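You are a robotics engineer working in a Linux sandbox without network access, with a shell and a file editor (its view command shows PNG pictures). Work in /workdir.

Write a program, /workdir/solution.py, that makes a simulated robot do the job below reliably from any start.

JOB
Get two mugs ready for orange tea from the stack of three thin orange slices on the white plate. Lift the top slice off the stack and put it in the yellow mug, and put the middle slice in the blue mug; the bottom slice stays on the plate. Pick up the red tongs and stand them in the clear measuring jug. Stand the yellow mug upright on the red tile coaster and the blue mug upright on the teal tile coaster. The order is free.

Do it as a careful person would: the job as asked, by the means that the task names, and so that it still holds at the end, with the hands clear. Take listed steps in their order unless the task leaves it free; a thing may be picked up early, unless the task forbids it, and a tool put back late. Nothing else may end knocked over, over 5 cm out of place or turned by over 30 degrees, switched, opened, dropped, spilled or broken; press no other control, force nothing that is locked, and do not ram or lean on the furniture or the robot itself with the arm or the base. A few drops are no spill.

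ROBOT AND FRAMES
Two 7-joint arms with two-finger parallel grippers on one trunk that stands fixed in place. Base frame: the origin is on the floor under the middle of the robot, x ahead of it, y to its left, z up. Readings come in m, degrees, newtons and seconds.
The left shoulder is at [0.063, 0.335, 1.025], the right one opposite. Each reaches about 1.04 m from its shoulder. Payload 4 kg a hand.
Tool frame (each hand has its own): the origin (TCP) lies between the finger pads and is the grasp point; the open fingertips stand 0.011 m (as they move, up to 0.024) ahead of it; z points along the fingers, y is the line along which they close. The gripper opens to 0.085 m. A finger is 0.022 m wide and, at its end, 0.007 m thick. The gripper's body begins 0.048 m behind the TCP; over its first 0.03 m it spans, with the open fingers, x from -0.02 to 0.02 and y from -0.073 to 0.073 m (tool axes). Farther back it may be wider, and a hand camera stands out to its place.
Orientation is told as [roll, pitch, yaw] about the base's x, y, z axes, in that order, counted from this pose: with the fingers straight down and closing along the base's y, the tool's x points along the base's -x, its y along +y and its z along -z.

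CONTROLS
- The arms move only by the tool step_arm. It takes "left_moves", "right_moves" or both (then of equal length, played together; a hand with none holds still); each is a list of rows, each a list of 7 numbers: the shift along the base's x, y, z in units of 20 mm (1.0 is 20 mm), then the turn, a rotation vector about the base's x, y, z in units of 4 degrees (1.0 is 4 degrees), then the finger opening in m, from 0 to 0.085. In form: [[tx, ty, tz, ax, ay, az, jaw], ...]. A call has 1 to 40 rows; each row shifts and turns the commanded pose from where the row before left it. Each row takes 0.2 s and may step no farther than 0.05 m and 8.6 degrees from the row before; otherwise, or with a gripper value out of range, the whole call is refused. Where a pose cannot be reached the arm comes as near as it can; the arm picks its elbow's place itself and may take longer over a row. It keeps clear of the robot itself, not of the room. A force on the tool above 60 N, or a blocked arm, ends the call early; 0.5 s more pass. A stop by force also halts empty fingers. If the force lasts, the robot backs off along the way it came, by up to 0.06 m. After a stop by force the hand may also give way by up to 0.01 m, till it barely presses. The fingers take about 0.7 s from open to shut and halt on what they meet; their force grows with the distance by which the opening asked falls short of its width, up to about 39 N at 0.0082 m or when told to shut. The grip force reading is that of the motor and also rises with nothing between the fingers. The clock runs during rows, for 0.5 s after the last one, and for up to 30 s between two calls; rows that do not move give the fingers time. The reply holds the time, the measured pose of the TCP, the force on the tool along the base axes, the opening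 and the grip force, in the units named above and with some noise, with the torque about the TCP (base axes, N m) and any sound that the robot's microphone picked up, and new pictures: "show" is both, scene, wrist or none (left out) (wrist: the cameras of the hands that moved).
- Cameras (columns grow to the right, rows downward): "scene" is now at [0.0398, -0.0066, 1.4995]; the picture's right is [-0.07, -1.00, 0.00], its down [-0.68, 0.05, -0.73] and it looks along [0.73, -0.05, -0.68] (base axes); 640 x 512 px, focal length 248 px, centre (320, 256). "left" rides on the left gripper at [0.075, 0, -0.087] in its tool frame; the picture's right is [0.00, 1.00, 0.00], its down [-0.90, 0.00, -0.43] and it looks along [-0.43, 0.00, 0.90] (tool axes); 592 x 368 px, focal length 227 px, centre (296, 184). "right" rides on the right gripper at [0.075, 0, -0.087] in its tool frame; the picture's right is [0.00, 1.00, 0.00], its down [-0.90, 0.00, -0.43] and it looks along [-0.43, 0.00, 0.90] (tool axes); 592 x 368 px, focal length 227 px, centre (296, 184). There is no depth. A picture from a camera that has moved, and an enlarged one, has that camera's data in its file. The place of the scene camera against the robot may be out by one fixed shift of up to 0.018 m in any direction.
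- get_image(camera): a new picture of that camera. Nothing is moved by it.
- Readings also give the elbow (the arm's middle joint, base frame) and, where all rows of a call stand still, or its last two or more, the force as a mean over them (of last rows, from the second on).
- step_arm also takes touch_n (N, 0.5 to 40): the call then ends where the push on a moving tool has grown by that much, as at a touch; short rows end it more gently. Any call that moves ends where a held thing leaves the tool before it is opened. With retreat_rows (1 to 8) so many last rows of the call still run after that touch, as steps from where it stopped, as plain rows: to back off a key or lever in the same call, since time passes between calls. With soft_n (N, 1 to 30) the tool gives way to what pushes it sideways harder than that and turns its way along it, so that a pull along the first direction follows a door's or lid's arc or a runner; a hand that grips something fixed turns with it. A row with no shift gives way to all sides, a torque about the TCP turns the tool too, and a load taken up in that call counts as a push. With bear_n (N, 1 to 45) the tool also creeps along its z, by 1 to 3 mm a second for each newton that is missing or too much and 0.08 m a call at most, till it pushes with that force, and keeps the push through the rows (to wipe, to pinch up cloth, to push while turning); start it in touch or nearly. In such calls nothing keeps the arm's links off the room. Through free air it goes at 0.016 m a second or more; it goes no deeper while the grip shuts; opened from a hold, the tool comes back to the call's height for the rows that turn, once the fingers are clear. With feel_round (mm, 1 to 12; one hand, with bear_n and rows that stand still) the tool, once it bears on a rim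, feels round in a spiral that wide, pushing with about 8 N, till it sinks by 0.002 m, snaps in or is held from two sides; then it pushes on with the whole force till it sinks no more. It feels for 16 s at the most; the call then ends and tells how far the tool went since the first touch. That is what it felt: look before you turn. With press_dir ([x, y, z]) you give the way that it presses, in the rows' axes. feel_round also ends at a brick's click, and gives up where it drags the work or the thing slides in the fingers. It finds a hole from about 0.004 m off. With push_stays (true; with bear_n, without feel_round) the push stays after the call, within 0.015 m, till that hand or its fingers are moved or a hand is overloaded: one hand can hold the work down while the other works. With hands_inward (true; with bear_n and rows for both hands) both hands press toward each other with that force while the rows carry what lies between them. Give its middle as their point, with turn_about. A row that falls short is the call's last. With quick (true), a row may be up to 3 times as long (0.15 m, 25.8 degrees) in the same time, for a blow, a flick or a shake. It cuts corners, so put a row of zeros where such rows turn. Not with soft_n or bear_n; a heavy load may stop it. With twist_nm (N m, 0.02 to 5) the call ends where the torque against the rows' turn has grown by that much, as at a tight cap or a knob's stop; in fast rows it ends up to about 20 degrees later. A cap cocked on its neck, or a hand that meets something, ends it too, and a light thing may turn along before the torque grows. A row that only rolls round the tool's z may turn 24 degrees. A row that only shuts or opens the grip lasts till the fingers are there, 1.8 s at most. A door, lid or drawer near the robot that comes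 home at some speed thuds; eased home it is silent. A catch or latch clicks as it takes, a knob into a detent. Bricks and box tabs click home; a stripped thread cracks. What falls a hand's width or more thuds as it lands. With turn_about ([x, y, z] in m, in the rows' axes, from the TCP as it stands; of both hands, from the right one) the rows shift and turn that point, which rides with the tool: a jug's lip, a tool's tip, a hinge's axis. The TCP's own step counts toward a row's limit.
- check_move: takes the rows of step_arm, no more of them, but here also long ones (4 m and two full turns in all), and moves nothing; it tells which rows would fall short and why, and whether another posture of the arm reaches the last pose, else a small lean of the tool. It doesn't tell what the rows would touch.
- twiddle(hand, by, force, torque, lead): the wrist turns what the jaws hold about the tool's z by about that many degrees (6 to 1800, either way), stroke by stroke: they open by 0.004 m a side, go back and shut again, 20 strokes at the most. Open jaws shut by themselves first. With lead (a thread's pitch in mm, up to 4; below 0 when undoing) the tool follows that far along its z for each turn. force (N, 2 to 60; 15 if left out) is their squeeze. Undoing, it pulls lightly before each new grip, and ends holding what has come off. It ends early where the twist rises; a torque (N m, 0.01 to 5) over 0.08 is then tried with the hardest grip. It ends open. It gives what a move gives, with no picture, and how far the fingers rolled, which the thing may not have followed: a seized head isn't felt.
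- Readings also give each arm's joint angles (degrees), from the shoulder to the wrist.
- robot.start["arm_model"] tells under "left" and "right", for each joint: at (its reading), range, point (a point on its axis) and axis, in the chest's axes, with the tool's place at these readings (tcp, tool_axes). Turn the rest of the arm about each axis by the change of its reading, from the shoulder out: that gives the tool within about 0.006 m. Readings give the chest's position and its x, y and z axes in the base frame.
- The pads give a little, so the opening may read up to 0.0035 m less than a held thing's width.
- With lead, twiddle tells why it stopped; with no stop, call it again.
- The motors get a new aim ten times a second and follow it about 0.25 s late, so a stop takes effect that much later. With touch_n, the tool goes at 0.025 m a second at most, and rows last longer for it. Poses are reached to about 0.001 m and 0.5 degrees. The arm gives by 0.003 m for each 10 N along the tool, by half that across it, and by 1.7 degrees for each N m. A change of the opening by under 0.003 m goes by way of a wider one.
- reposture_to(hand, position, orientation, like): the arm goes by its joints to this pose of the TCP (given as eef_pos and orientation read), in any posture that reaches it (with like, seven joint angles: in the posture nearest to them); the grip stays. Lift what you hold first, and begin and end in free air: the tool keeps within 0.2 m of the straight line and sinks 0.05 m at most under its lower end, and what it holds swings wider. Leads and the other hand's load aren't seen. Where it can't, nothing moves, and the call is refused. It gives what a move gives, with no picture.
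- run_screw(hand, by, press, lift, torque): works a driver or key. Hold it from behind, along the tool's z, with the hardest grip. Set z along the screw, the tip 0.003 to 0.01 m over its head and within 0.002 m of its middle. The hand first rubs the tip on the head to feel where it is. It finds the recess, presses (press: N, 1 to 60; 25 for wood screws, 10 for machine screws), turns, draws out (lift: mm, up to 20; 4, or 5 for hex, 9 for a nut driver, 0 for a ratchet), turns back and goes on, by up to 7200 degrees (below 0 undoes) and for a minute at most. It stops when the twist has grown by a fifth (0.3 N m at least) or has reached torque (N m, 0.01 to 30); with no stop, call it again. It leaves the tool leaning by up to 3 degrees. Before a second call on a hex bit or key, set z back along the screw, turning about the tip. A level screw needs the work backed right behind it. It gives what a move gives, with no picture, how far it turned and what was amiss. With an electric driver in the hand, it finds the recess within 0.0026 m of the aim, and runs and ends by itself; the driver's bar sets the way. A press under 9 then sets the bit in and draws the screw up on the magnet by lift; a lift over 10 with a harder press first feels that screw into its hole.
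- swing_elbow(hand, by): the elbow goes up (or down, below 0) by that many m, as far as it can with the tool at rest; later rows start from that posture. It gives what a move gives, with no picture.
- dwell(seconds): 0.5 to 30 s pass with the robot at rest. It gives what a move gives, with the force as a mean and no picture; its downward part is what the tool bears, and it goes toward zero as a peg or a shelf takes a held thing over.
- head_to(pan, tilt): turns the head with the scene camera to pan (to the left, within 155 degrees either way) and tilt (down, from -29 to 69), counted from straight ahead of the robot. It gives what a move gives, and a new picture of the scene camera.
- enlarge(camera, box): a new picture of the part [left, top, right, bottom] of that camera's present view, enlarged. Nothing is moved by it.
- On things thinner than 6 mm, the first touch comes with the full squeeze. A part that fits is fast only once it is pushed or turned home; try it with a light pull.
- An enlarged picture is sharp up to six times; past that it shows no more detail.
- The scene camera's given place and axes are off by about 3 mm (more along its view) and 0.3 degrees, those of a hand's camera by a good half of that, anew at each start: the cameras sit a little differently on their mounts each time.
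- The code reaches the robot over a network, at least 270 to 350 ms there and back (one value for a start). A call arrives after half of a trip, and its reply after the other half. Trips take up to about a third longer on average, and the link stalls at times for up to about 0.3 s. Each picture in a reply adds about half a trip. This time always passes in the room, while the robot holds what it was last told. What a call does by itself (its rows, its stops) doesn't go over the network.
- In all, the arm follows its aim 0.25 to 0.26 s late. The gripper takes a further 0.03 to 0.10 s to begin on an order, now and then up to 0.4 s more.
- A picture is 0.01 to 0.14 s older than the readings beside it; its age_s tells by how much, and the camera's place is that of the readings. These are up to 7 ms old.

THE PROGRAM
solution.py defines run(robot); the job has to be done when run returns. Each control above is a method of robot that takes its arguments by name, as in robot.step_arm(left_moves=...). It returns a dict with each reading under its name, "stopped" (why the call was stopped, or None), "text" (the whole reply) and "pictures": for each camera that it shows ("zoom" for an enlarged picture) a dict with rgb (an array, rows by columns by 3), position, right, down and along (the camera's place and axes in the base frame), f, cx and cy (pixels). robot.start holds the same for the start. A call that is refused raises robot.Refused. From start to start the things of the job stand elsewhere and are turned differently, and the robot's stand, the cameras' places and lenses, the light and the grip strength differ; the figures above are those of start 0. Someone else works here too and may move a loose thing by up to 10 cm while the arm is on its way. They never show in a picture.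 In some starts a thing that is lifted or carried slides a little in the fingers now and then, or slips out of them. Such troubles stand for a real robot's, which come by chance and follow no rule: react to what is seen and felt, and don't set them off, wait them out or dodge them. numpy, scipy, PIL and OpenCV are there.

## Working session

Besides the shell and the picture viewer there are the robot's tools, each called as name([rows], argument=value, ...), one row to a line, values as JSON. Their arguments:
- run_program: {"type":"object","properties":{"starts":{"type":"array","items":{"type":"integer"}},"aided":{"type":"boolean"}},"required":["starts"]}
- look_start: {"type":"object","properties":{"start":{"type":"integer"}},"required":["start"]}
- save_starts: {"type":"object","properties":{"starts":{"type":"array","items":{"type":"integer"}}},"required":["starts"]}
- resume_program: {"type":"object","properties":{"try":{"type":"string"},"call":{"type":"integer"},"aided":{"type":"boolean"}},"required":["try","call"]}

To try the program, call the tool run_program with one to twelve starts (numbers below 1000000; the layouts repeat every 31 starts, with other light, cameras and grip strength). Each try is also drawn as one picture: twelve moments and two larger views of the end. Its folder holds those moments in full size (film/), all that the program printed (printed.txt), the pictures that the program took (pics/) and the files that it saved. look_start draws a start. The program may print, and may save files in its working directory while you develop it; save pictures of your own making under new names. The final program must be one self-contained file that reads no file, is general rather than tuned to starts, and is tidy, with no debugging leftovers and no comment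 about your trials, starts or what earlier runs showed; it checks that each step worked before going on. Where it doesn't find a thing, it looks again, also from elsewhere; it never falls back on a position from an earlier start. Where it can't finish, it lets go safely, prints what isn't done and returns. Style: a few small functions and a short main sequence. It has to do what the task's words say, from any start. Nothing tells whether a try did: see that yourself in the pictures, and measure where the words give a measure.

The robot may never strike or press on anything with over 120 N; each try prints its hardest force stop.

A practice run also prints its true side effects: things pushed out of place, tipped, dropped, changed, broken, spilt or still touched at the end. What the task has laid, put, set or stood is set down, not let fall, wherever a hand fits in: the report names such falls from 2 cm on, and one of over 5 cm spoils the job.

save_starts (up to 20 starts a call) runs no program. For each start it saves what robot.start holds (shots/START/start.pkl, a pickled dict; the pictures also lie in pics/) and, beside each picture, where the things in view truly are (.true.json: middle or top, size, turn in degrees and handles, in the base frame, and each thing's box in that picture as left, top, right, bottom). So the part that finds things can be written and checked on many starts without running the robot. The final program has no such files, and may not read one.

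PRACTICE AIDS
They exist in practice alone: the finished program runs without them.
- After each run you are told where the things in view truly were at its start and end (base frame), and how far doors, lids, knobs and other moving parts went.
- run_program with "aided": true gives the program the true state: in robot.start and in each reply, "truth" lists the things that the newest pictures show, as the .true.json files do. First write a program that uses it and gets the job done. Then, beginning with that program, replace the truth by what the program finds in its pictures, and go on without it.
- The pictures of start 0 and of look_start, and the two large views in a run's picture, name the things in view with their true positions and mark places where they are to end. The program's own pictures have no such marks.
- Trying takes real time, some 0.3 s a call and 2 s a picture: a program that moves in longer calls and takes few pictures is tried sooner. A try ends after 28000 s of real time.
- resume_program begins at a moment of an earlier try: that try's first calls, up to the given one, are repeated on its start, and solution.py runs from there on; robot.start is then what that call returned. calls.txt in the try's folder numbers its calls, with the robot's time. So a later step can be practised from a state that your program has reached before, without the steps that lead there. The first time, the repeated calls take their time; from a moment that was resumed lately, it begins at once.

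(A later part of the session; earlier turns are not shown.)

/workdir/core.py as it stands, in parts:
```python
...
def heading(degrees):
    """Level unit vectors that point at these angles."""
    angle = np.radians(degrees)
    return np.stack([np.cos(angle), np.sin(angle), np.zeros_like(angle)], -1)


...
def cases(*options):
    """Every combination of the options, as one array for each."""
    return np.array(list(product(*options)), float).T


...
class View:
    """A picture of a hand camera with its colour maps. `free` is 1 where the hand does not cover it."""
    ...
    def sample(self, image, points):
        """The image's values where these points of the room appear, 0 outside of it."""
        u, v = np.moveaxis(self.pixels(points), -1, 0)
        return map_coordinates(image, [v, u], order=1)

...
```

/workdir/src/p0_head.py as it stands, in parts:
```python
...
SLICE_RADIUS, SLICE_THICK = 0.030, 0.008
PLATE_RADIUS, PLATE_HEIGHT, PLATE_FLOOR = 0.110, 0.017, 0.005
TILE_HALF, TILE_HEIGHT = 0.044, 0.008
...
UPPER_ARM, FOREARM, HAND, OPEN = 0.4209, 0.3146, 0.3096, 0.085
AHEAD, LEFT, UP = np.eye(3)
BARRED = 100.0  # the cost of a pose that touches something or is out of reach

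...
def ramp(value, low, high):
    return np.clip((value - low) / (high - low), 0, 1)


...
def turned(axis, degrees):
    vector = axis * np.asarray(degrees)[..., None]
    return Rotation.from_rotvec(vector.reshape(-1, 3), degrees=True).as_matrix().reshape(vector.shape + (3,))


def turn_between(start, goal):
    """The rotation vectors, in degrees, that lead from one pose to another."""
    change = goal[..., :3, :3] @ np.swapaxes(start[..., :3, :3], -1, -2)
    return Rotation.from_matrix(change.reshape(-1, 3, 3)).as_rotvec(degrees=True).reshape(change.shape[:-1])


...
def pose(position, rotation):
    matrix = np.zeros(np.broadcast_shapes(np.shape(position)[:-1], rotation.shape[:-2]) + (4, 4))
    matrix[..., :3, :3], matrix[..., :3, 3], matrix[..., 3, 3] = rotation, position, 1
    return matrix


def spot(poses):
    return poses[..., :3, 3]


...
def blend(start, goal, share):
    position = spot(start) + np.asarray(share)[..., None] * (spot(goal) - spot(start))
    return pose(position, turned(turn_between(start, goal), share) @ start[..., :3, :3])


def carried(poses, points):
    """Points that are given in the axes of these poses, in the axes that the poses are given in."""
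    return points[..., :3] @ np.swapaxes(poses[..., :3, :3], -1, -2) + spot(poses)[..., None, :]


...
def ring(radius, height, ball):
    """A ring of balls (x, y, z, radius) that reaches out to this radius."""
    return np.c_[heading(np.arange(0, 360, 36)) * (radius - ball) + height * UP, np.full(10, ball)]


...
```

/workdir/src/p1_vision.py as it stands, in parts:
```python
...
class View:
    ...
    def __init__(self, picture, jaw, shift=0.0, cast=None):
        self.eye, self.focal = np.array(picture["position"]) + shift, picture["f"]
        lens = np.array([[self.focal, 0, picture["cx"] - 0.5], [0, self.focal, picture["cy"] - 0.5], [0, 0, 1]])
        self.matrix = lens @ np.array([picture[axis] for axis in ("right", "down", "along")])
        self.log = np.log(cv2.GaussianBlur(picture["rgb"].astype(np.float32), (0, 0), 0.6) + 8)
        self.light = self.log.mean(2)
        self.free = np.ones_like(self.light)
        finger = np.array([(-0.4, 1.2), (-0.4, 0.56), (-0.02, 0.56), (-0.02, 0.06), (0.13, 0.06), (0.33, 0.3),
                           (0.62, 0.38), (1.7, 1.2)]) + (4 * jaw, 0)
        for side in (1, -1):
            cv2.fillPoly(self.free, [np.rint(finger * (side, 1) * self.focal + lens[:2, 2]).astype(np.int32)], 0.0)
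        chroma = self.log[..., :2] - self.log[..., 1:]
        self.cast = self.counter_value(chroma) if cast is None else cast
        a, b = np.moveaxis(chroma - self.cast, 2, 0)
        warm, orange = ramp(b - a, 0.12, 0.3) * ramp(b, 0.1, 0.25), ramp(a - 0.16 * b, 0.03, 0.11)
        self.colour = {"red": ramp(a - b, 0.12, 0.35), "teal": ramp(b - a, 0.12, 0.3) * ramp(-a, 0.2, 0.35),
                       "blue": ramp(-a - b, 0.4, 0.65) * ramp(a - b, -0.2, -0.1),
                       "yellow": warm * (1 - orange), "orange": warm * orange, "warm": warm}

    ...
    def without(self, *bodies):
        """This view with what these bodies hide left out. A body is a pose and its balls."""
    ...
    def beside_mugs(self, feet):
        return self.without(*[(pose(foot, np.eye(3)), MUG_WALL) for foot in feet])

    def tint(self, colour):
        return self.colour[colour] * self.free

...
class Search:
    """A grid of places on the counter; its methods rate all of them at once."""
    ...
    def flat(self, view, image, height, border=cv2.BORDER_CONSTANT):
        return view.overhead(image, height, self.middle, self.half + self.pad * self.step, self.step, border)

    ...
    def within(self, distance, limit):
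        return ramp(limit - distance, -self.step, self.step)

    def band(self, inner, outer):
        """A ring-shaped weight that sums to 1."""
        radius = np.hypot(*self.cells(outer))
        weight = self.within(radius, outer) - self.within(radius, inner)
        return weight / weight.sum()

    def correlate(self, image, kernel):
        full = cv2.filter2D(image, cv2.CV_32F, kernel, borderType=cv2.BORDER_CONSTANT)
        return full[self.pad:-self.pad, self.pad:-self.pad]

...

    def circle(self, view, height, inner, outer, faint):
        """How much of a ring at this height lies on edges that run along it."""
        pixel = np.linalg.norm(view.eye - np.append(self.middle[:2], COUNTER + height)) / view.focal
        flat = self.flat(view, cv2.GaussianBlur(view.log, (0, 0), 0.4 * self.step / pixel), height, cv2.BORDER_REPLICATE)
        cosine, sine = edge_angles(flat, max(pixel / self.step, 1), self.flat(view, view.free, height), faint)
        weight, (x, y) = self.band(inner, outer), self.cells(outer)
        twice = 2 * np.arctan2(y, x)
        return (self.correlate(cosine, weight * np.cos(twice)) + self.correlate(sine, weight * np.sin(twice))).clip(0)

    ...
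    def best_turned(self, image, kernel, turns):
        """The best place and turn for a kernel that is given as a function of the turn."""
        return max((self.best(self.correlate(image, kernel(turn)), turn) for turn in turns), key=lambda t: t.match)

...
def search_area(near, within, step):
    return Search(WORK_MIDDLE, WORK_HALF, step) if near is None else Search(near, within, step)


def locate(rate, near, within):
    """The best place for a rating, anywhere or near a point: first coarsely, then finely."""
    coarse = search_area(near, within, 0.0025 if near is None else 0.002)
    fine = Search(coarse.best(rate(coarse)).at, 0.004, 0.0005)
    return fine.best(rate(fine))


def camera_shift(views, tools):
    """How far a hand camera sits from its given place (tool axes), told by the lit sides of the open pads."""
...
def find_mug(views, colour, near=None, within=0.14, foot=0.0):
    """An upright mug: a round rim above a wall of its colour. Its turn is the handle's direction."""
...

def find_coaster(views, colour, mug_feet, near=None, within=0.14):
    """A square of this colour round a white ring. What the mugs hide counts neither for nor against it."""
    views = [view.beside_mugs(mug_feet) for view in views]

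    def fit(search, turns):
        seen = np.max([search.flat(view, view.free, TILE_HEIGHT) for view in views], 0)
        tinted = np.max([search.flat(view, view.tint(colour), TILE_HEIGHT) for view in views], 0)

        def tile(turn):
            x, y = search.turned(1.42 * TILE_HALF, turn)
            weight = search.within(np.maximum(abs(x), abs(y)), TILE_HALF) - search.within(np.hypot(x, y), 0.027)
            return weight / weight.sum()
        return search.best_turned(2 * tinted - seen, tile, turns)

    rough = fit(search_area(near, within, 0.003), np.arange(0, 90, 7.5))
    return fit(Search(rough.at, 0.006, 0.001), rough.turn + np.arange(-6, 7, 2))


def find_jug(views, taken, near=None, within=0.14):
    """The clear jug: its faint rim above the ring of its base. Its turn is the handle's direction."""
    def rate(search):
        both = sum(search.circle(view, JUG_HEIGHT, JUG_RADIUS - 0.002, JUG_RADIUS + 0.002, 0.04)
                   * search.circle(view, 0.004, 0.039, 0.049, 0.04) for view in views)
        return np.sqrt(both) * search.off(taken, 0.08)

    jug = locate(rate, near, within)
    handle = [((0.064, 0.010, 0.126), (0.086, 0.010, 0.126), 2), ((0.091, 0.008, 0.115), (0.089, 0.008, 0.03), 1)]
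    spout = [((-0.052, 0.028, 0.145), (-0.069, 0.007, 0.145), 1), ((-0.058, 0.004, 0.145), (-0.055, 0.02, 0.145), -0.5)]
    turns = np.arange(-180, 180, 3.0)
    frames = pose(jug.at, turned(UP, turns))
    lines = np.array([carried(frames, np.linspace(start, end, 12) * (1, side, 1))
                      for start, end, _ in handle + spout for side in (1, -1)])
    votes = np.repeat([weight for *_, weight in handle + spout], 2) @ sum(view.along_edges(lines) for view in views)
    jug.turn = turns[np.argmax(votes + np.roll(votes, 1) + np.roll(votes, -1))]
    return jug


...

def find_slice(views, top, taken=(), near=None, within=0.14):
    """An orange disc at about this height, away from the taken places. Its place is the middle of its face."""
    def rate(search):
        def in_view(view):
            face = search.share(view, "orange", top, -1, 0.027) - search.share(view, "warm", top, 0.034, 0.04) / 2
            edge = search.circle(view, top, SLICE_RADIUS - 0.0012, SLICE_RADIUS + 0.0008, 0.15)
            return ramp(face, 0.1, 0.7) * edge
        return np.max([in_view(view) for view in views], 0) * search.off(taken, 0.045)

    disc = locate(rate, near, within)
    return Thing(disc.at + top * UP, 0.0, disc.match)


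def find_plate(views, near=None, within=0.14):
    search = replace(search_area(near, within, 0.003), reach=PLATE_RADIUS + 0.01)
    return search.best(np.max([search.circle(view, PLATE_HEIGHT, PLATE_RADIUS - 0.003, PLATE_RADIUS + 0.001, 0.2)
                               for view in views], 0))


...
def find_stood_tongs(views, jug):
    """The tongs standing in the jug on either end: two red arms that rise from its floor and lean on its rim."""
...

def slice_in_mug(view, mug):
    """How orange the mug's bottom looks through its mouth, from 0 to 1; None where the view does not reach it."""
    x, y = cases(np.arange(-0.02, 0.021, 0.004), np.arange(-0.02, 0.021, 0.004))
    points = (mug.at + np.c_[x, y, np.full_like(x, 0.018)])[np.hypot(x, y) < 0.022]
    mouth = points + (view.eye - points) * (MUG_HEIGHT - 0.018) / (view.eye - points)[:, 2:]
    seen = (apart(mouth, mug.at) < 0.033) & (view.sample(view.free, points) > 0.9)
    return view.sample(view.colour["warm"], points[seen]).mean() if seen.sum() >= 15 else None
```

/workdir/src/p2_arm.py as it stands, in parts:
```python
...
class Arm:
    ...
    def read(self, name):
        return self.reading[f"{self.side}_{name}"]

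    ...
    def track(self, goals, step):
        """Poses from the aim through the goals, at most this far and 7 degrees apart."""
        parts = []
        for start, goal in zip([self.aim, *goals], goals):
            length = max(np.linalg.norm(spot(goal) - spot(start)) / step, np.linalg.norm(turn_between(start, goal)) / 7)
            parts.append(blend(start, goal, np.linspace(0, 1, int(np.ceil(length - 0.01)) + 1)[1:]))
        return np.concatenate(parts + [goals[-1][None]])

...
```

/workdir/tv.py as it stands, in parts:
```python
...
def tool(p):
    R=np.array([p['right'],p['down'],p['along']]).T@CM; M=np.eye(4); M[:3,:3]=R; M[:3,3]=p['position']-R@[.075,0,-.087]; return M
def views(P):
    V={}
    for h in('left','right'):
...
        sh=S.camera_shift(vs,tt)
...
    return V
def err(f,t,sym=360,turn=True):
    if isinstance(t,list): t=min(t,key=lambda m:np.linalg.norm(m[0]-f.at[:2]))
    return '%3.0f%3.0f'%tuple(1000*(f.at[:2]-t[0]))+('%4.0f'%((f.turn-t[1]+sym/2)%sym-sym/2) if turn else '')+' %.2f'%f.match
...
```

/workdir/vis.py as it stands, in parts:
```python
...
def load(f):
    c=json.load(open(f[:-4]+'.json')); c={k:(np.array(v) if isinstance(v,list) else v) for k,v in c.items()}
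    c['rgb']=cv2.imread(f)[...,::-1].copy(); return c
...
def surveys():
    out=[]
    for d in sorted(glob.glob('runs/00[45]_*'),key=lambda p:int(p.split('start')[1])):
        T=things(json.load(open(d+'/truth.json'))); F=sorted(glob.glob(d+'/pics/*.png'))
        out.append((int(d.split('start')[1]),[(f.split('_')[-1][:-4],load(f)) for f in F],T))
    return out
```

View /workdir/v/a.png

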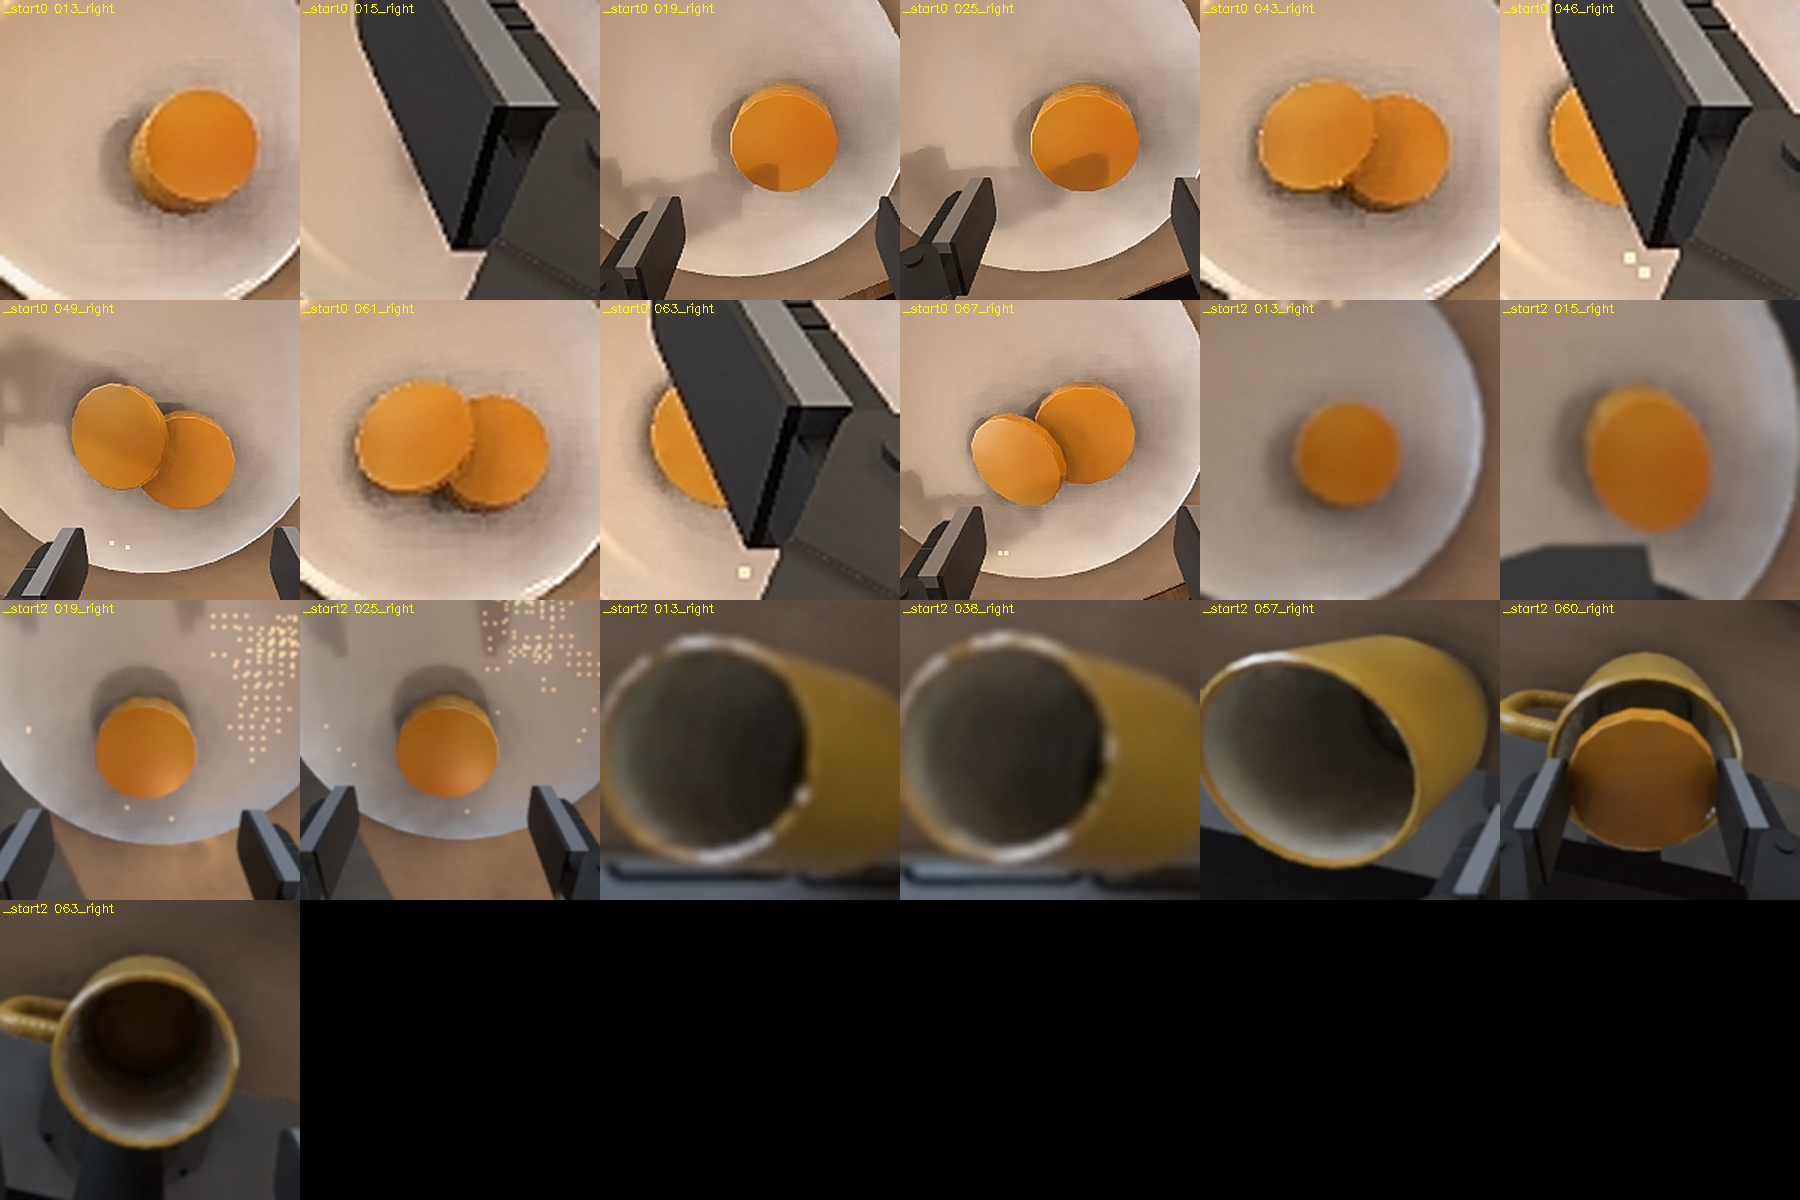

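```bash
cd /workdir && python3 - <<'E'
import pickle,numpy as np
st=pickle.load(open('shots/0/start.pkl','rb'))
for side in ('left','right'):
    m=st['arm_model'][side]
    print(side, {k:(v if k!='joints' else None) for k,v in m.items()} if isinstance(m,dict) else m)
    for j in m.get('joints',[]): print('  ',j)
E
cat tp.py; cat tv.py
```

```text
left {'at': [28.75, 11.47, -11.9, 63.5, 2.44, 105.26, 140.17], 'range': [[-175.0, 175.0], [-126.0, 126.0], [-175.0, 175.0], [2.0, 145.0], [-175.0, 175.0], [-117.0, 117.0], [-175.0, 175.0]], 'point': [[0.06, 0.33, -0.1284], [0.0626, 0.3347, 0.0], [0.1023, 0.3202, 0.2062], [0.1349, 0.2952, 0.4126], [0.2853, 0.1617, 0.4677], [0.3637, 0.0962, 0.4956], [0.3636, 0.096, 0.3282]], 'axis': [[0.0, 0.0, -1.0], [0.481, 0.8767, 0.0], [0.1744, -0.0957, 0.98], [0.6479, 0.7606, -0.041], [0.7414, -0.6173, 0.2632], [0.6398, 0.7685, 0.0001], [0.0001, 0.0, -1.0]], 'slides': [False, False, False, False, False, False, False], 'tcp': [0.3636, 0.096, 0.1861], 'tool_axes': [[-1.0, -0.0009, -0.0001], [-0.0009, 1.0, 0.0], [0.0001, 0.0, -1.0]]}
right {'at': [82.93, -8.47, 47.98, 81.23, 6.49, 104.34, 146.37], 'range': [[-175.0, 175.0], [-126.0, 126.0], [-175.0, 175.0], [2.0, 145.0], [-175.0, 175.0], [-117.0, 117.0], [-175.0, 175.0]], 'point': [[0.06, -0.33, -0.1284], [0.0653, -0.3307, 0.0], [0.0678, -0.3622, 0.2081], [0.0604, -0.3878, 0.4169], [0.2248, -0.2707, 0.4693], [0.3101, -0.2137, 0.4956], [0.3101, -0.2135, 0.3281]], 'axis': [[0.0, 0.0, 1.0], [-0.9924, 0.1231, 0.0], [0.0181, 0.1462, -0.9891], [-0.5739, 0.8116, 0.1094], [-0.8064, -0.5368, -0.2482], [-0.5541, 0.8325, -0.0001], [-0.0005, -0.0003, 1.0]], 'slides': [False, False, False, False, False, False, False], 'tcp': [0.3102, -0.2135, 0.1861], 'tool_axes': [[-1.0, -0.0003, -0.0005], [-0.0003, 1.0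, 0.0003], [0.0005, 0.0003, -1.0]]}
import pickle,core as S,numpy as np,time,sys
class Fake:
    def __init__(s):
        s.start={'left_eef_pos':[.35,.6,1.25],'left_orientation':[0,0,0],'right_eef_pos':[.35,-.6,1.25],'right_orientation':[0,0,0]}
def desc(p):
    z=p[:3,2]; az=S.bearing(z); tl=np.degrees(np.arccos(-z[2])); r=S.turn_between(S.pose(np.zeros(3),S.aimed(az,tl)),p)
    return 'az%4.0f t%3.0f r%4.0f'%(az,tl,r@z)
def trial(L,tag,quiet=False):
    cell=S.Cell.__new__(S.Cell); cell.arms=[S.Arm(Fake(),h) for h in('left','right')]; cell.filled=set()
    cell.things={k:S.Thing(v[0].copy(),v[1]) for k,v in L.items()}
    slices=[S.SliceErrand(cell,'stack',m,'') for m in S.MUGS]; mugs=[S.MugErrand(cell,m,c,'') for m,c in zip(S.MUGS,S.COASTERS)]
    mugs.sort(key=lambda e:-cell.things[e.goal].at[0]); res=[]
    for e in slices+mugs+[S.TongsErrand(cell,'tongs','jug','')]:
        t=time.time(); e.tries=1
        for a in cell.arms: a.aim=a.rest; a.load=a.load[:0]; a.jaw=.085
        arm,pl=min(((a,e.plan(a)) for a in cell.arms),key=lambda c:c[1][0]); cost,g,arm.jaw,e.held=pl; e.arm=arm
        msg=''
        try:
            if cost>=50: raise S.Trouble('no plan')
            arm.route(e.standoff(g),cell.boxes()); arm.aim=S.raised(g,e.lift); arm.jaw={'S':.055,'M':.078,'T':.014}[type(e).__name__[0]]
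            arm.load=np.c_[S.carried(e.held,e.body),e.body[:,3]]; p=e.best_place()
            w=arm.route(S.raised(p,e.entry),cell.boxes(e.load)); ln=np.linalg.norm(np.diff(S.spot(np.concatenate([arm.aim[None],w])),axis=0),axis=1).sum()
            fr=g@e.held
            msg='%s | %s rise %.2f len %.2f'%(desc(g),desc(p),S.spot(w)[:,2].max()-S.spot(arm.aim)[2],ln)
            if isinstance(e,S.SliceErrand): cell.filled.add(e.goal); cell.things['stack'].at[2]-=.008
            elif isinstance(e,S.MugErrand): f=p@e.held; cell.things[e.load]=S.Thing(S.spot(f),S.bearing(f[:3,0]))
            else:
                msg+=' tips' if fr[:3,0]@S.heading(cell.things['tongs'].turn)>0 else ' HINGE'
                msg+=' pitch %.0f'%np.degrees(np.arcsin(e.held[2,0]))+' roll %.0f'%np.degrees(np.arcsin(g[2,1]))
                cell.things['tongs stood']=cell.things['jug']; del cell.things['tongs']
            arm.aim=e.standoff(p); arm.load=arm.load[:0]; arm.jaw=.085; arm.route(arm.rest.copy(),cell.boxes())
        except S.Trouble as x: msg+=' !!! '+str(x)
        res.append((cost,msg))
        if not quiet or '!!!' in msg: print(tag,e.load[:6],e.goal[:6],arm.side[0],'%.1f'%cost,msg,'%.1fs'%(time.time()-t),flush=True)
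    return res
if __name__=='__main__':
    L=pickle.load(open('layouts.pkl','rb'))
    for s in L:
        if len(sys.argv)<2 or str(s) in sys.argv: trial(L[s],s)
import sys,time
from vis import *
src=open('src/p0_head.py').read()+open('src/p1_vision.py').read()
import types; S=types.ModuleType('S'); sys.modules['S']=S; exec(src,S.__dict__)
AL=np.array([-.4312,0,.9023]); DN=np.array([-.9023,0,-.4312]); CM=np.array([[0,1.,0],DN,AL])
def tool(p):
    R=np.array([p['right'],p['down'],p['along']]).T@CM; M=np.eye(4); M[:3,:3]=R; M[:3,3]=p['position']-R@[.075,0,-.087]; return M
def views(P):
    V={}
    for h in('left','right'):
        ps=[p for c,p in P[3:] if c==h][:2]; vs=[S.View(p,.085) for p in ps]; tt=[tool(p) for p in ps]
        sh=S.camera_shift(vs,tt)
        V[h]=([S.View(p,.085,t[:3,:3]@sh,vs[0].cast) for p,t in zip(ps,tt)],sh,vs)
    return V
def err(f,t,sym=360,turn=True):
    if isinstance(t,list): t=min(t,key=lambda m:np.linalg.norm(m[0]-f.at[:2]))
    return '%3.0f%3.0f'%tuple(1000*(f.at[:2]-t[0]))+('%4.0f'%((f.turn-t[1]+sym/2)%sym-sym/2) if turn else '')+' %.2f'%f.match
if __name__=='__main__':
    SH=[]
    for s,P,T in surveys():
        t=time.time(); V=views(P); vs=V['left'][0]+V['right'][0]; SH+=[V['left'][1],V['right'][1]]
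        if len(sys.argv)>1: vs=[S.View(P[7][1])]
        Y,B=S.find_mug(vs,'yellow'),S.find_mug(vs,'blue'); ft=[Y.at,B.at]; sl=S.find_slice(vs,.029,ft); pl=S.find_plate(vs,sl.at); tr=S.find_tray(vs); R,Te=S.find_coaster(vs,'red',ft),S.find_coaster(vs,'teal',ft)
        print('%2d'%s,'Y',err(Y,T['mugs'][0]),'|B',err(B,T['mugs'][1]),'|R',err(R,T['coasters'],90),'|T',err(Te,T['coasters'],90),'|J',err(S.find_jug(vs,ft+[sl.at,pl.at,R.at,Te.at]),T['jug']),'|t',err(S.find_tongs(vs),T['tongs']),'|s',err(sl,T['slice'],turn=0),'%.0f'%(1000*(sl.at[2]-.875)),'%.2f'%S.find_slice(vs,.01,ft+[sl.at]).match,'|p',err(pl,(T['slice'][0]+[.017,.03],0),turn=0),'|tr',err(tr,(T.get('gel',[np.zeros(2)])[0]+[.135,.03],0)),'%.1fs'%(time.time()-t),flush=True)
    print(np.mean(SH,0)*1000,np.std(SH,0)*1000)
```

```bash
cd /workdir && cat > col.py <<'E'
import glob,numpy as np,re
from vis import *
import core
from core import *
# colours of the stack's face and of its surroundings, over the survey pictures
for s,pics,T in surveys():
    out=[]
    for side,p in pics:
        if side!='right': continue
        v=View(p,.085); c=np.append(T['slice'][0],.904)
        x,y=cases(np.arange(-.024,.025,.004),np.arange(-.024,.025,.004)); P=(c+np.c_[x,y,0*x])[np.hypot(x,y)<.024]
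        if v.sample(v.free,P).mean()<.95: continue
        ch=v.log[...,:2]-v.log[...,1:]-v.cast
        a,b=v.sample(ch[...,0],P),v.sample(ch[...,1],P)
        R=c-(0,0,.02)+heading(np.arange(0,360,10.))*.06; ra,rb=v.sample(ch[...,0],R),v.sample(ch[...,1],R)
        out.append('a %.2f..%.2f b %.2f..%.2f | ring %.2f %.2f cast %.2f %.2f'%(a.min(),a.max(),b.min(),b.max(),np.percentile(ra,90),np.percentile(rb,90),*v.cast))
    print(s,*out[:2],sep='   ')
E
python3 col.py
```

```text
0   a 0.23..0.35 b 0.56..1.14 | ring -0.06 -0.05 cast 0.22 0.21
2   a 0.23..0.40 b 0.44..1.15 | ring -0.04 -0.02 cast 0.17 0.16
3   a 0.24..0.36 b 0.80..1.16 | ring -0.06 -0.06 cast 0.21 0.20
4   a 0.05..0.34 b 0.08..0.59 | ring -0.03 -0.05 cast 0.13 0.13   a 0.26..0.41 b 0.83..1.20 | ring -0.04 -0.07 cast 0.14 0.14
5   a 0.24..0.40 b 0.66..1.12 | ring -0.04 -0.06 cast 0.12 0.13
6   a 0.26..0.38 b 0.54..1.10 | ring -0.03 -0.06 cast 0.15 0.19
7   a 0.19..0.36 b 0.42..1.06 | ring -0.05 -0.04 cast 0.16 0.18
8   a 0.25..0.39 b 0.68..1.10 | ring -0.04 -0.03 cast 0.22 0.15   a 0.26..0.36 b 0.60..1.12 | ring -0.05 -0.05 cast 0.22 0.16
9   a 0.22..0.38 b 0.68..1.21 | ring -0.08 -0.08 cast 0.09 0.13   a 0.23..0.37 b 0.89..1.04 | ring -0.07 -0.08 cast 0.09 0.13
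10   a 0.25..0.39 b 0.70..1.11 | ring -0.04 -0.05 cast 0.16 0.13
11   a 0.25..0.40 b 0.82..1.22 | ring -0.06 -0.07 cast 0.15 0.15
12   a 0.15..0.42 b 0.30..1.10 | ring -0.02 -0.02 cast 0.17 0.17   a 0.25..0.39 b 0.75..1.15 | ring -0.03 -0.04 cast 0.18 0.19
13   a 0.23..0.34 b 0.68..1.07 | ring -0.08 -0.10 cast 0.15 0.20   a 0.25..0.37 b 0.51..1.06 | ring -0.04 -0.05 cast 0.11 0.13
14   a 0.18..0.36 b 0.44..1.14 | ring -0.07 -0.08 cast 0.19 0.20
15   a 0.24..0.40 b 0.81..1.16 | ring -0.06 -0.05 cast 0.21 0.19
17   a 0.27..0.39 b 0.67..1.20 | ring -0.04 -0.06 cast 0.19 0.19
```

```bash
cd /workdir && python3 - <<'E'
import re,glob,collections,numpy as np
R=collections.defaultdict(list)
for f in sorted(glob.glob('runs/007*/log.txt')):
    sv=False
    for l in open(f):
        if l.startswith('SURVEY'): sv=True
        if l.startswith('ERRAND'): sv=False
        m=re.match(r'\s+F (.+?) (\[.*?\]|None) (\S+) m(\S+) (?:d\[(\S+) (\S+) )?',l)
        if m:
            d=np.hypot(float(m[5]),float(m[6])) if m[5] else -1
            R[(m[1],'survey' if sv else 'glance','any' if d<0 else 'far' if d>20 else 'near')].append(float(m[4]))
for k in sorted(R):
    v=np.array(R[k]); print(k,len(v),np.round(np.percentile(v,[0,10,50,90,100]),2))
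E
grep -h "F red coaster\|F teal coaster" runs/007_start4/log.txt | sed -n 25,60p
```

```text
('blue mug', 'glance', 'near') 20 [0.15 0.18 0.62 0.71 0.73]
('blue mug', 'survey', 'any') 4 [0.64 0.66 0.72 0.78 0.8 ]
('blue mug', 'survey', 'near') 94 [0.63 0.66 0.71 0.75 0.81]
('jug', 'glance', 'far') 1 [0.37 0.37 0.37 0.37 0.37]
('jug', 'glance', 'near') 7 [0.22 0.29 0.42 0.5  0.6 ]
('jug', 'survey', 'any') 37 [0.36 0.39 0.44 0.49 0.61]
('jug', 'survey', 'far') 1 [0.47 0.47 0.47 0.47 0.47]
('jug', 'survey', 'near') 93 [0.36 0.41 0.61 0.85 0.94]
('plate', 'glance', 'near') 31 [0.18 0.33 0.43 0.52 0.54]
('plate', 'survey', 'any') 4 [0.5  0.56 0.7  0.72 0.73]
('plate', 'survey', 'near') 94 [0.51 0.58 0.72 0.74 0.75]
('red coaster', 'glance', 'near') 9 [0.18 0.2  0.68 0.89 0.91]
('red coaster', 'survey', 'any') 85 [0.03 0.05 0.29 0.64 0.96]
('red coaster', 'survey', 'far') 12 [-0.9  -0.12 -0.08 -0.    0.02]
('red coaster', 'survey', 'near') 37 [0.   0.01 0.32 0.96 0.97]
('stack', 'glance', 'near') 21 [0.25 0.35 0.4  0.58 0.62]
('stack', 'survey', 'any') 4 [0.65 0.67 0.74 0.74 0.74]
('stack', 'survey', 'near') 94 [0.51 0.53 0.73 0.82 0.83]
('stray slice', 'glance', 'near') 4 [0.23 0.23 0.24 0.58 0.72]
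('stray slice', 'survey', 'any') 97 [0.02 0.03 0.1  0.45 0.76]
('stray slice', 'survey', 'near') 17 [0.37 0.38 0.41 0.47 0.78]
('teal coaster', 'glance', 'near') 26 [0.15 0.17 0.27 0.88 0.93]
('teal coaster', 'survey', 'any') 19 [0.3  0.31 0.36 0.93 0.95]
('teal coaster', 'survey', 'near') 94 [0.3  0.36 0.64 0.94 0.96]
('tongs', 'glance', 'far') 4 [0.16 0.17 0.2  0.43 0.52]
('tongs', 'glance', 'near') 19 [0.22 0.36 0.72 0.94 0.97]
('tongs', 'survey', 'any') 30 [0.46 0.46 0.65 0.9  0.98]
('tongs', 'survey', 'far') 1 [0.96 0.96 0.96 0.96 0.96]
('tongs', 'survey', 'near') 77 [0.64 0.69 0.95 0.98 0.98]
('tongs stood', 'survey', 'any') 82 [0.   0.   0.   0.   0.71]
('tongs stood', 'survey', 'near') 16 [0.   0.   0.74 0.93 0.94]
('tray', 'survey', 'any') 4 [0.63 0.64 0.72 0.79 0.8 ]
('tray', 'survey', 'near') 94 [0.55 0.59 0.78 0.87 0.88]
('yellow mug', 'glance', 'near') 19 [0.34 0.49 0.64 0.7  0.72]
('yellow mug', 'survey', 'any') 4 [0.73 0.74 0.76 0.77 0.77]
('yellow mug', 'survey', 'near') 94 [0.61 0.69 0.74 0.77 0.79]
    F teal coaster [ 0.976 -0.225  0.875] 84 m0.37 d[-2.0 0.0 0.0] 0.1s
    F teal coaster [ 0.976 -0.225  0.875] 84 m0.37  0.2s
    F teal coaster [ 0.975 -0.224  0.875] 84 m0.19 d[-1.0 1.0 0.0] 0.1s
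    F red coaster [ 0.929 -0.097  0.875] 68 m0.12  0.2s
    F teal coaster [ 0.976 -0.225  0.875] 84 m0.31 d[0.0 0.0 0.0] 0.1s
    F teal coaster [ 0.976 -0.225  0.875] 84 m0.31  0.2s
    F red coaster [0.621 0.333 0.875] 71 m0.84  0.2s
    F teal coaster [ 0.975 -0.225  0.875] 84 m0.36 d[-1.0 0.0 0.0] 0.1s
    F teal coaster [ 0.975 -0.225  0.875] 84 m0.36  0.2s
    F red coaster [0.55  0.279 0.875] 28 m-0.09 d[-71.0 -54.0 0.0] 0.1s
    F red coaster [ 0.929 -0.097  0.875] 66 m0.14  0.3s
    F teal coaster [ 0.977 -0.225  0.875] 84 m0.30 d[2.0 0.0 0.0] 0.1s
    F teal coaster [ 0.977 -0.225  0.875] 84 m0.30  0.3s
    F red coaster [0.621 0.336 0.875] 70 m0.84  0.3s
    F teal coaster [ 0.975 -0.225  0.875] 84 m0.35 d[-2.0 0.0 0.0] 0.1s
    F teal coaster [ 0.975 -0.225  0.875] 84 m0.35  0.3s
    F red coaster [0.551 0.279 0.875] 32 m-0.10 d[-70.0 -57.0 0.0] 0.1s
    F red coaster [ 0.929 -0.097  0.875] 66 m0.15  0.2s
    F teal coaster [ 0.977 -0.225  0.875] 84 m0.32 d[2.0 0.0 0.0] 0.1s
    F teal coaster [ 0.977 -0.225  0.875] 84 m0.32  0.3s
    F red coaster [0.609 0.313 0.875] 70 m0.82  0.3s
    F teal coaster [ 0.975 -0.225  0.875] 84 m0.36 d[-2.0 0.0 0.0] 0.1s
    F teal coaster [ 0.975 -0.225  0.875] 84 m0.36  0.3s
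    F red coaster [0.551 0.28  0.875] 26 m-0.07 d[-58.0 -33.0 0.0] 0.1s
    F red coaster [ 0.929 -0.097  0.875] 66 m0.16  0.2s
    F teal coaster [ 0.977 -0.224  0.875] 86 m0.32 d[2.0 1.0 0.0] 0.1s
    F teal coaster [ 0.977 -0.224  0.875] 86 m0.32  0.2s
    F red coaster [0.609 0.313 0.875] 72 m0.80  0.3s
    F teal coaster [ 0.975 -0.225  0.875] 84 m0.37 d[-2.0 -1.0 0.0] 0.1s
    F teal coaster [ 0.975 -0.225  0.875] 84 m0.37  0.3s
    F red coaster [0.596 0.214 0.875] 56 m-0.04 d[-13.0 -99.0 0.0] 0.1s
    F red coaster [ 0.929 -0.097  0.875] 68 m0.14  0.3s
    F teal coaster [ 0.977 -0.225  0.875] 84 m0.31 d[2.0 0.0 0.0] 0.1s
    F teal coaster [ 0.977 -0.225  0.875] 84 m0.31  0.3s
    F red coaster [0.61  0.314 0.875] 68 m0.82  0.3s
    F teal coaster [ 0.975 -0.225  0.875] 84 m0.35 d[-2.0 0.0 0.0] 0.1s
```

```bash
cd /workdir && mkdir -p old1 && cp src/* old1/ && rm src/p1_vision_old.py && python3 - <<'E'
def sub(p,a,b):
    s=open(p).read(); assert s.count(a)==1,(p,a,s.count(a)); open(p,'w').write(s.replace(a,b))
p='src/p0_head.py'
sub(p,'''AHEAD, LEFT, UP = np.eye(3)
''','''CAMERA = np.array([0.075, 0.0, -0.087])  # the hand camera's place in the tool's axes
AHEAD, LEFT, UP = np.eye(3)
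''')
sub(p,'''def carried(poses, points):''','''def track(stops, step):
    """Poses from the first stop through the others, at most this far and 7 degrees apart, with a rest at the end."""
    parts = [stops[0][None]]
    for start, goal in zip(stops, stops[1:]):
        length = max(np.linalg.norm(spot(goal) - spot(start)) / step, np.linalg.norm(turn_between(start, goal)) / 7)
        parts.append(blend(start, goal, np.linspace(0, 1, int(np.ceil(length - 0.01)) + 1)[1:]))
    return np.concatenate(parts + [stops[-1][None]])


def rows_through(poses, jaws):
    """The rows of step_arm that lead from the first pose through the others."""
    turns = turn_between(poses[:-1], poses[1:])
    return np.c_[np.diff(spot(poses), axis=0) / 0.02, turns / 4, np.broadcast_to(jaws, len(turns))]


def carried(poses, points):''')
p='src/p1_vision.py'
sub(p,'''        warm, orange = ramp(b - a, 0.12, 0.3) * ramp(b, 0.1, 0.25), ramp(a - 0.16 * b, 0.03, 0.11)
''','''        warm, orange = ramp(b - a, 0.05, 0.2) * ramp(b, 0.1, 0.25), ramp(a - 0.16 * b, 0.03, 0.11)
''')
sub(p,'''"orange": warm * orange, "warm": warm}''','''"orange": warm * orange, "ruddy": a + b}''')
sub(p,'''    def circle(self, view''','''    def verdict(self, views, colour, height):
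        """A map of this height: 1 where the views show the colour, -1 where they show another, 0 where it is hidden."""
        seen = sum(self.flat(view, view.free, height) for view in views)
        return (2 * sum(self.flat(view, view.tint(colour), height) for view in views) - seen) / seen.clip(1)

    def circle(self, view''')
s=open(p).read()
i,j=s.index('def find_coaster'),s.index('def find_jug')
s=s[:i]+'''def find_coaster(views, colour, near=None, within=0.14):
    """A square of this colour round a white ring. Its match is that of the part that is not hidden."""
    def fit(search, turns):
        def tile(turn):
            x, y = search.turned(1.42 * TILE_HALF, turn)
            weight = search.within(np.maximum(abs(x), abs(y)), TILE_HALF) - search.within(np.hypot(x, y), 0.027)
            return weight / weight.sum()

        verdict = search.verdict(views, colour, TILE_HEIGHT)
        best = search.best_turned(verdict, tile, turns)
        return replace(best, match=best.match / max(search.correlate(verdict != 0, tile(best.turn)).max(), 0.25))

    rough = fit(search_area(near, within, 0.003), np.arange(0, 90, 7.5))
    return fit(Search(rough.at, 0.006, 0.001), rough.turn + np.arange(-6, 7, 2))


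'''+s[j:]
i,j=s.index('def find_slice'),s.index('def find_plate')
s=s[:i]+'''def find_slices(views, top, near=None, within=0.14):
    """The orange outline of a slice or stack that is about this high. Its place is the middle of its face."""
    def rate(search):
        verdict = search.verdict(views, "orange", (top + PLATE_FLOOR) / 2)
        return (search.correlate(verdict, search.band(-1, SLICE_RADIUS))
                - search.correlate(verdict.clip(0), search.band(SLICE_RADIUS, SLICE_RADIUS + 0.01)))

    disc = locate(rate, near, within)
    return replace(disc, at=disc.at + top * UP)


'''+s[j:]
s=s.replace("full = cv2.filter2D(image, cv2.CV_32F,","full = cv2.filter2D(np.float32(image), cv2.CV_32F,")
i=s.index('def slice_in_mug')
s=s[:i]+'''def disc(middle, radius):
    """Points that fill a level circle."""
    x, y = cases(*[np.linspace(-radius, radius, 41)] * 2)
    return (middle + np.c_[x, y, 0 * x])[np.hypot(x, y) <= radius]
'''
s=s.replace("    disc = locate(rate, near, within)\n    return replace(disc, at=disc.at + top * UP)","    found = locate(rate, near, within)\n    return replace(found, at=found.at + top * UP)")
open(p,'w').write(s)
E
cat > tv2.py <<'E'
import sys,time,glob,re,os
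from vis import *
from tv import S,tool,views,err
def run_views(d,files):
    cal={}
    for h in('left','right'):
        p=load([f for f in sorted(glob.glob(d+'/pics/*_%s.png'%h))][1]); v=S.View(p,.085); cal[h]=(S.camera_shift([v],[tool(p)]),v.cast)
    def mk(f,jaw=.085):
        p=load(f); sh,cast=cal[f.split('_')[-1][:-4]]; return S.View(p,jaw,tool(p)[:3,:3]@sh,cast)
    return mk
def stackbody(top): return np.vstack([S.ring(.032,0,.002),S.ring(.032,S.PLATE_FLOOR-top,.002)])
if __name__=='__main__':
    for s,P,T in surveys():
        t=time.time(); V=views(P); vs=V['left'][0]+V['right'][0]
        Y,B=S.find_mug(vs,'yellow'),S.find_mug(vs,'blue'); ft=[Y.at,B.at]; ws=[v.beside_mugs(ft) for v in vs]
        sl=S.find_slices(ws,.029); R,Te=S.find_coaster(ws,'red'),S.find_coaster(ws,'teal'); pl=S.find_plate(vs,sl.at)
        st=S.find_slices([v.without((S.pose(sl.at,np.eye(3)),stackbody(.029))) for v in ws],.02)
        tk=ft+[sl.at,pl.at,R.at,Te.at]; J=S.find_jug(vs,tk); J2=S.find_jug(vs,tk+[J.at])
        print('%2d'%s,'Y',err(Y,T['mugs'][0]),'|B',err(B,T['mugs'][1]),'|R',err(R,T['coasters'],90),'|T',err(Te,T['coasters'],90),'|s',err(sl,T['slice'],turn=0),'stray %.2f'%st.match,np.round(st.at[:2]-sl.at[:2],2),'jug %.2f next %.2f'%(J.match,J2.match),'stood %.2f'%S.find_stood_tongs(vs,J).match,flush=True)
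E
python3 tv2.py
```

```text
 0 Y  -2 -0  -1 0.73 |B  -2  0   3 0.65 |R   1  2   0 0.86 |T   0  1  -0 0.80 |s   4 -3 0.76 stray 0.00 [-0.19 -0.03] jug 0.61 next 0.22 stood 0.14
 2 Y  -3  0  -4 0.68 |B   2 -2   4 0.74 |R   0  0  -0 0.85 |T   0  1   0 0.76 |s  -1 -0 0.69 stray 0.00 [-0.12 -0.17] jug 0.37 next 0.28 stood 0.06
 3 Y  -2 -1   0 0.74 |B  -1 -1  -4 0.78 |R  -3  0   0 0.86 |T  -1  1   2 0.83 |s   1 -3 0.76 stray 0.00 [-0.18  0.86] jug 0.40 next 0.25 stood 0.25
 4 Y  -0 -1   1 0.79 |B  -0 -1  -6 0.81 |R   0  0  -0 0.87 |T   0  0  -0 0.86 |s   1 -2 0.85 stray 0.32 [0.11 1.07] jug 0.61 next 0.33 stood 0.04
 5 Y  -1 -3   5 0.70 |B  -0 -0   1 0.72 |R  -1 -2  -0 0.85 |T  -1 -1   0 0.77 |s  -1 -5 0.59 stray 0.00 [-0.11  0.75] jug 0.59 next 0.31 stood 0.05
 6 Y  -1 -1   2 0.73 |B  -0 -0   4 0.73 |R   1  2  -0 0.79 |T   1  1  -0 0.83 |s   3 -1 0.86 stray 0.40 [0.25 1.17] jug 0.72 next 0.23 stood 0.10
 7 Y  -2  2  -2 0.71 |B   2 -1-125 0.71 |R  -1  1   0 0.89 |T  -0  1   0 0.72 |s   0 -2 0.85 stray 0.08 [0.21 1.15] jug 0.48 next 0.28 stood 0.03
 8 Y   2 -1   6 0.79 |B   1 -0   2 0.63 |R  -1  0  -0 0.77 |T  -1  0   0 0.76 |s   2 -3 0.91 stray 0.22 [0.31 1.07] jug 0.60 next 0.34 stood 0.03
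 9 Y  -1  0   0 0.77 |B   2 -2   1 0.70 |R   0  1  -0 0.88 |T  -0  0   0 0.83 |s  -1 -0 0.77 stray 0.05 [0.08 0.82] jug 0.29 next 0.20 stood 0.07
10 Y  -3 -1   3 0.72 |B  -2 -1  -2 0.66 |R  -1 -1  -1 0.87 |T  -1  0  -0 0.87 |s   1 -4 0.87 stray 0.17 [0.26 1.14] jug 0.65 next 0.25 stood 0.21
11 Y   1 -3  -1 0.76 |B   2 -3  -4 0.76 |R  -1  0   1 0.87 |T   0 -0  -0 0.87 |s   2 -3 0.73 stray 0.45 [0.16 1.07] jug 0.54 next 0.31 stood 0.07
12 Y  -2  2   5 0.73 |B  -3 -1  -6 0.73 |R  -2  1   0 0.84 |T  -3  1   1 0.78 |s  -1  1 0.81 stray 0.45 [0.3  1.07] jug 0.38 next 0.33 stood 0.11
13 Y  -2  1   7 0.71 |B   3  1   1 0.66 |R  -1  1   0 0.88 |T   0  1   0 0.84 |s   0 -1 0.90 stray 0.25 [0.32 1.07] jug 0.64 next 0.29 stood 0.19
14 Y  -2 -1   0 0.73 |B  -1 -1  -1 0.75 |R   0  1  -1 0.88 |T  -2  1   0 0.83 |s  -0 -2 0.62 stray 0.11 [0.1  1.07] jug 0.62 next 0.26 stood 0.10
15 Y   1 -2  -1 0.71 |B   1  0  -1 0.74 |R   1  1  -1 0.88 |T   1  0   1 0.82 |s   0 -2 0.77 stray 0.00 [-0.18  0.77] jug 0.42 next 0.29 stood 0.17
17 Y  -2 -2  -3 0.79 |B  -1 -0   4 0.75 |R   0  0   0 0.90 |T  -1  0   0 0.87 |s   2 -2 0.86 stray 0.48 [0.25 1.15] jug 0.62 next 0.23 stood 0.22
```

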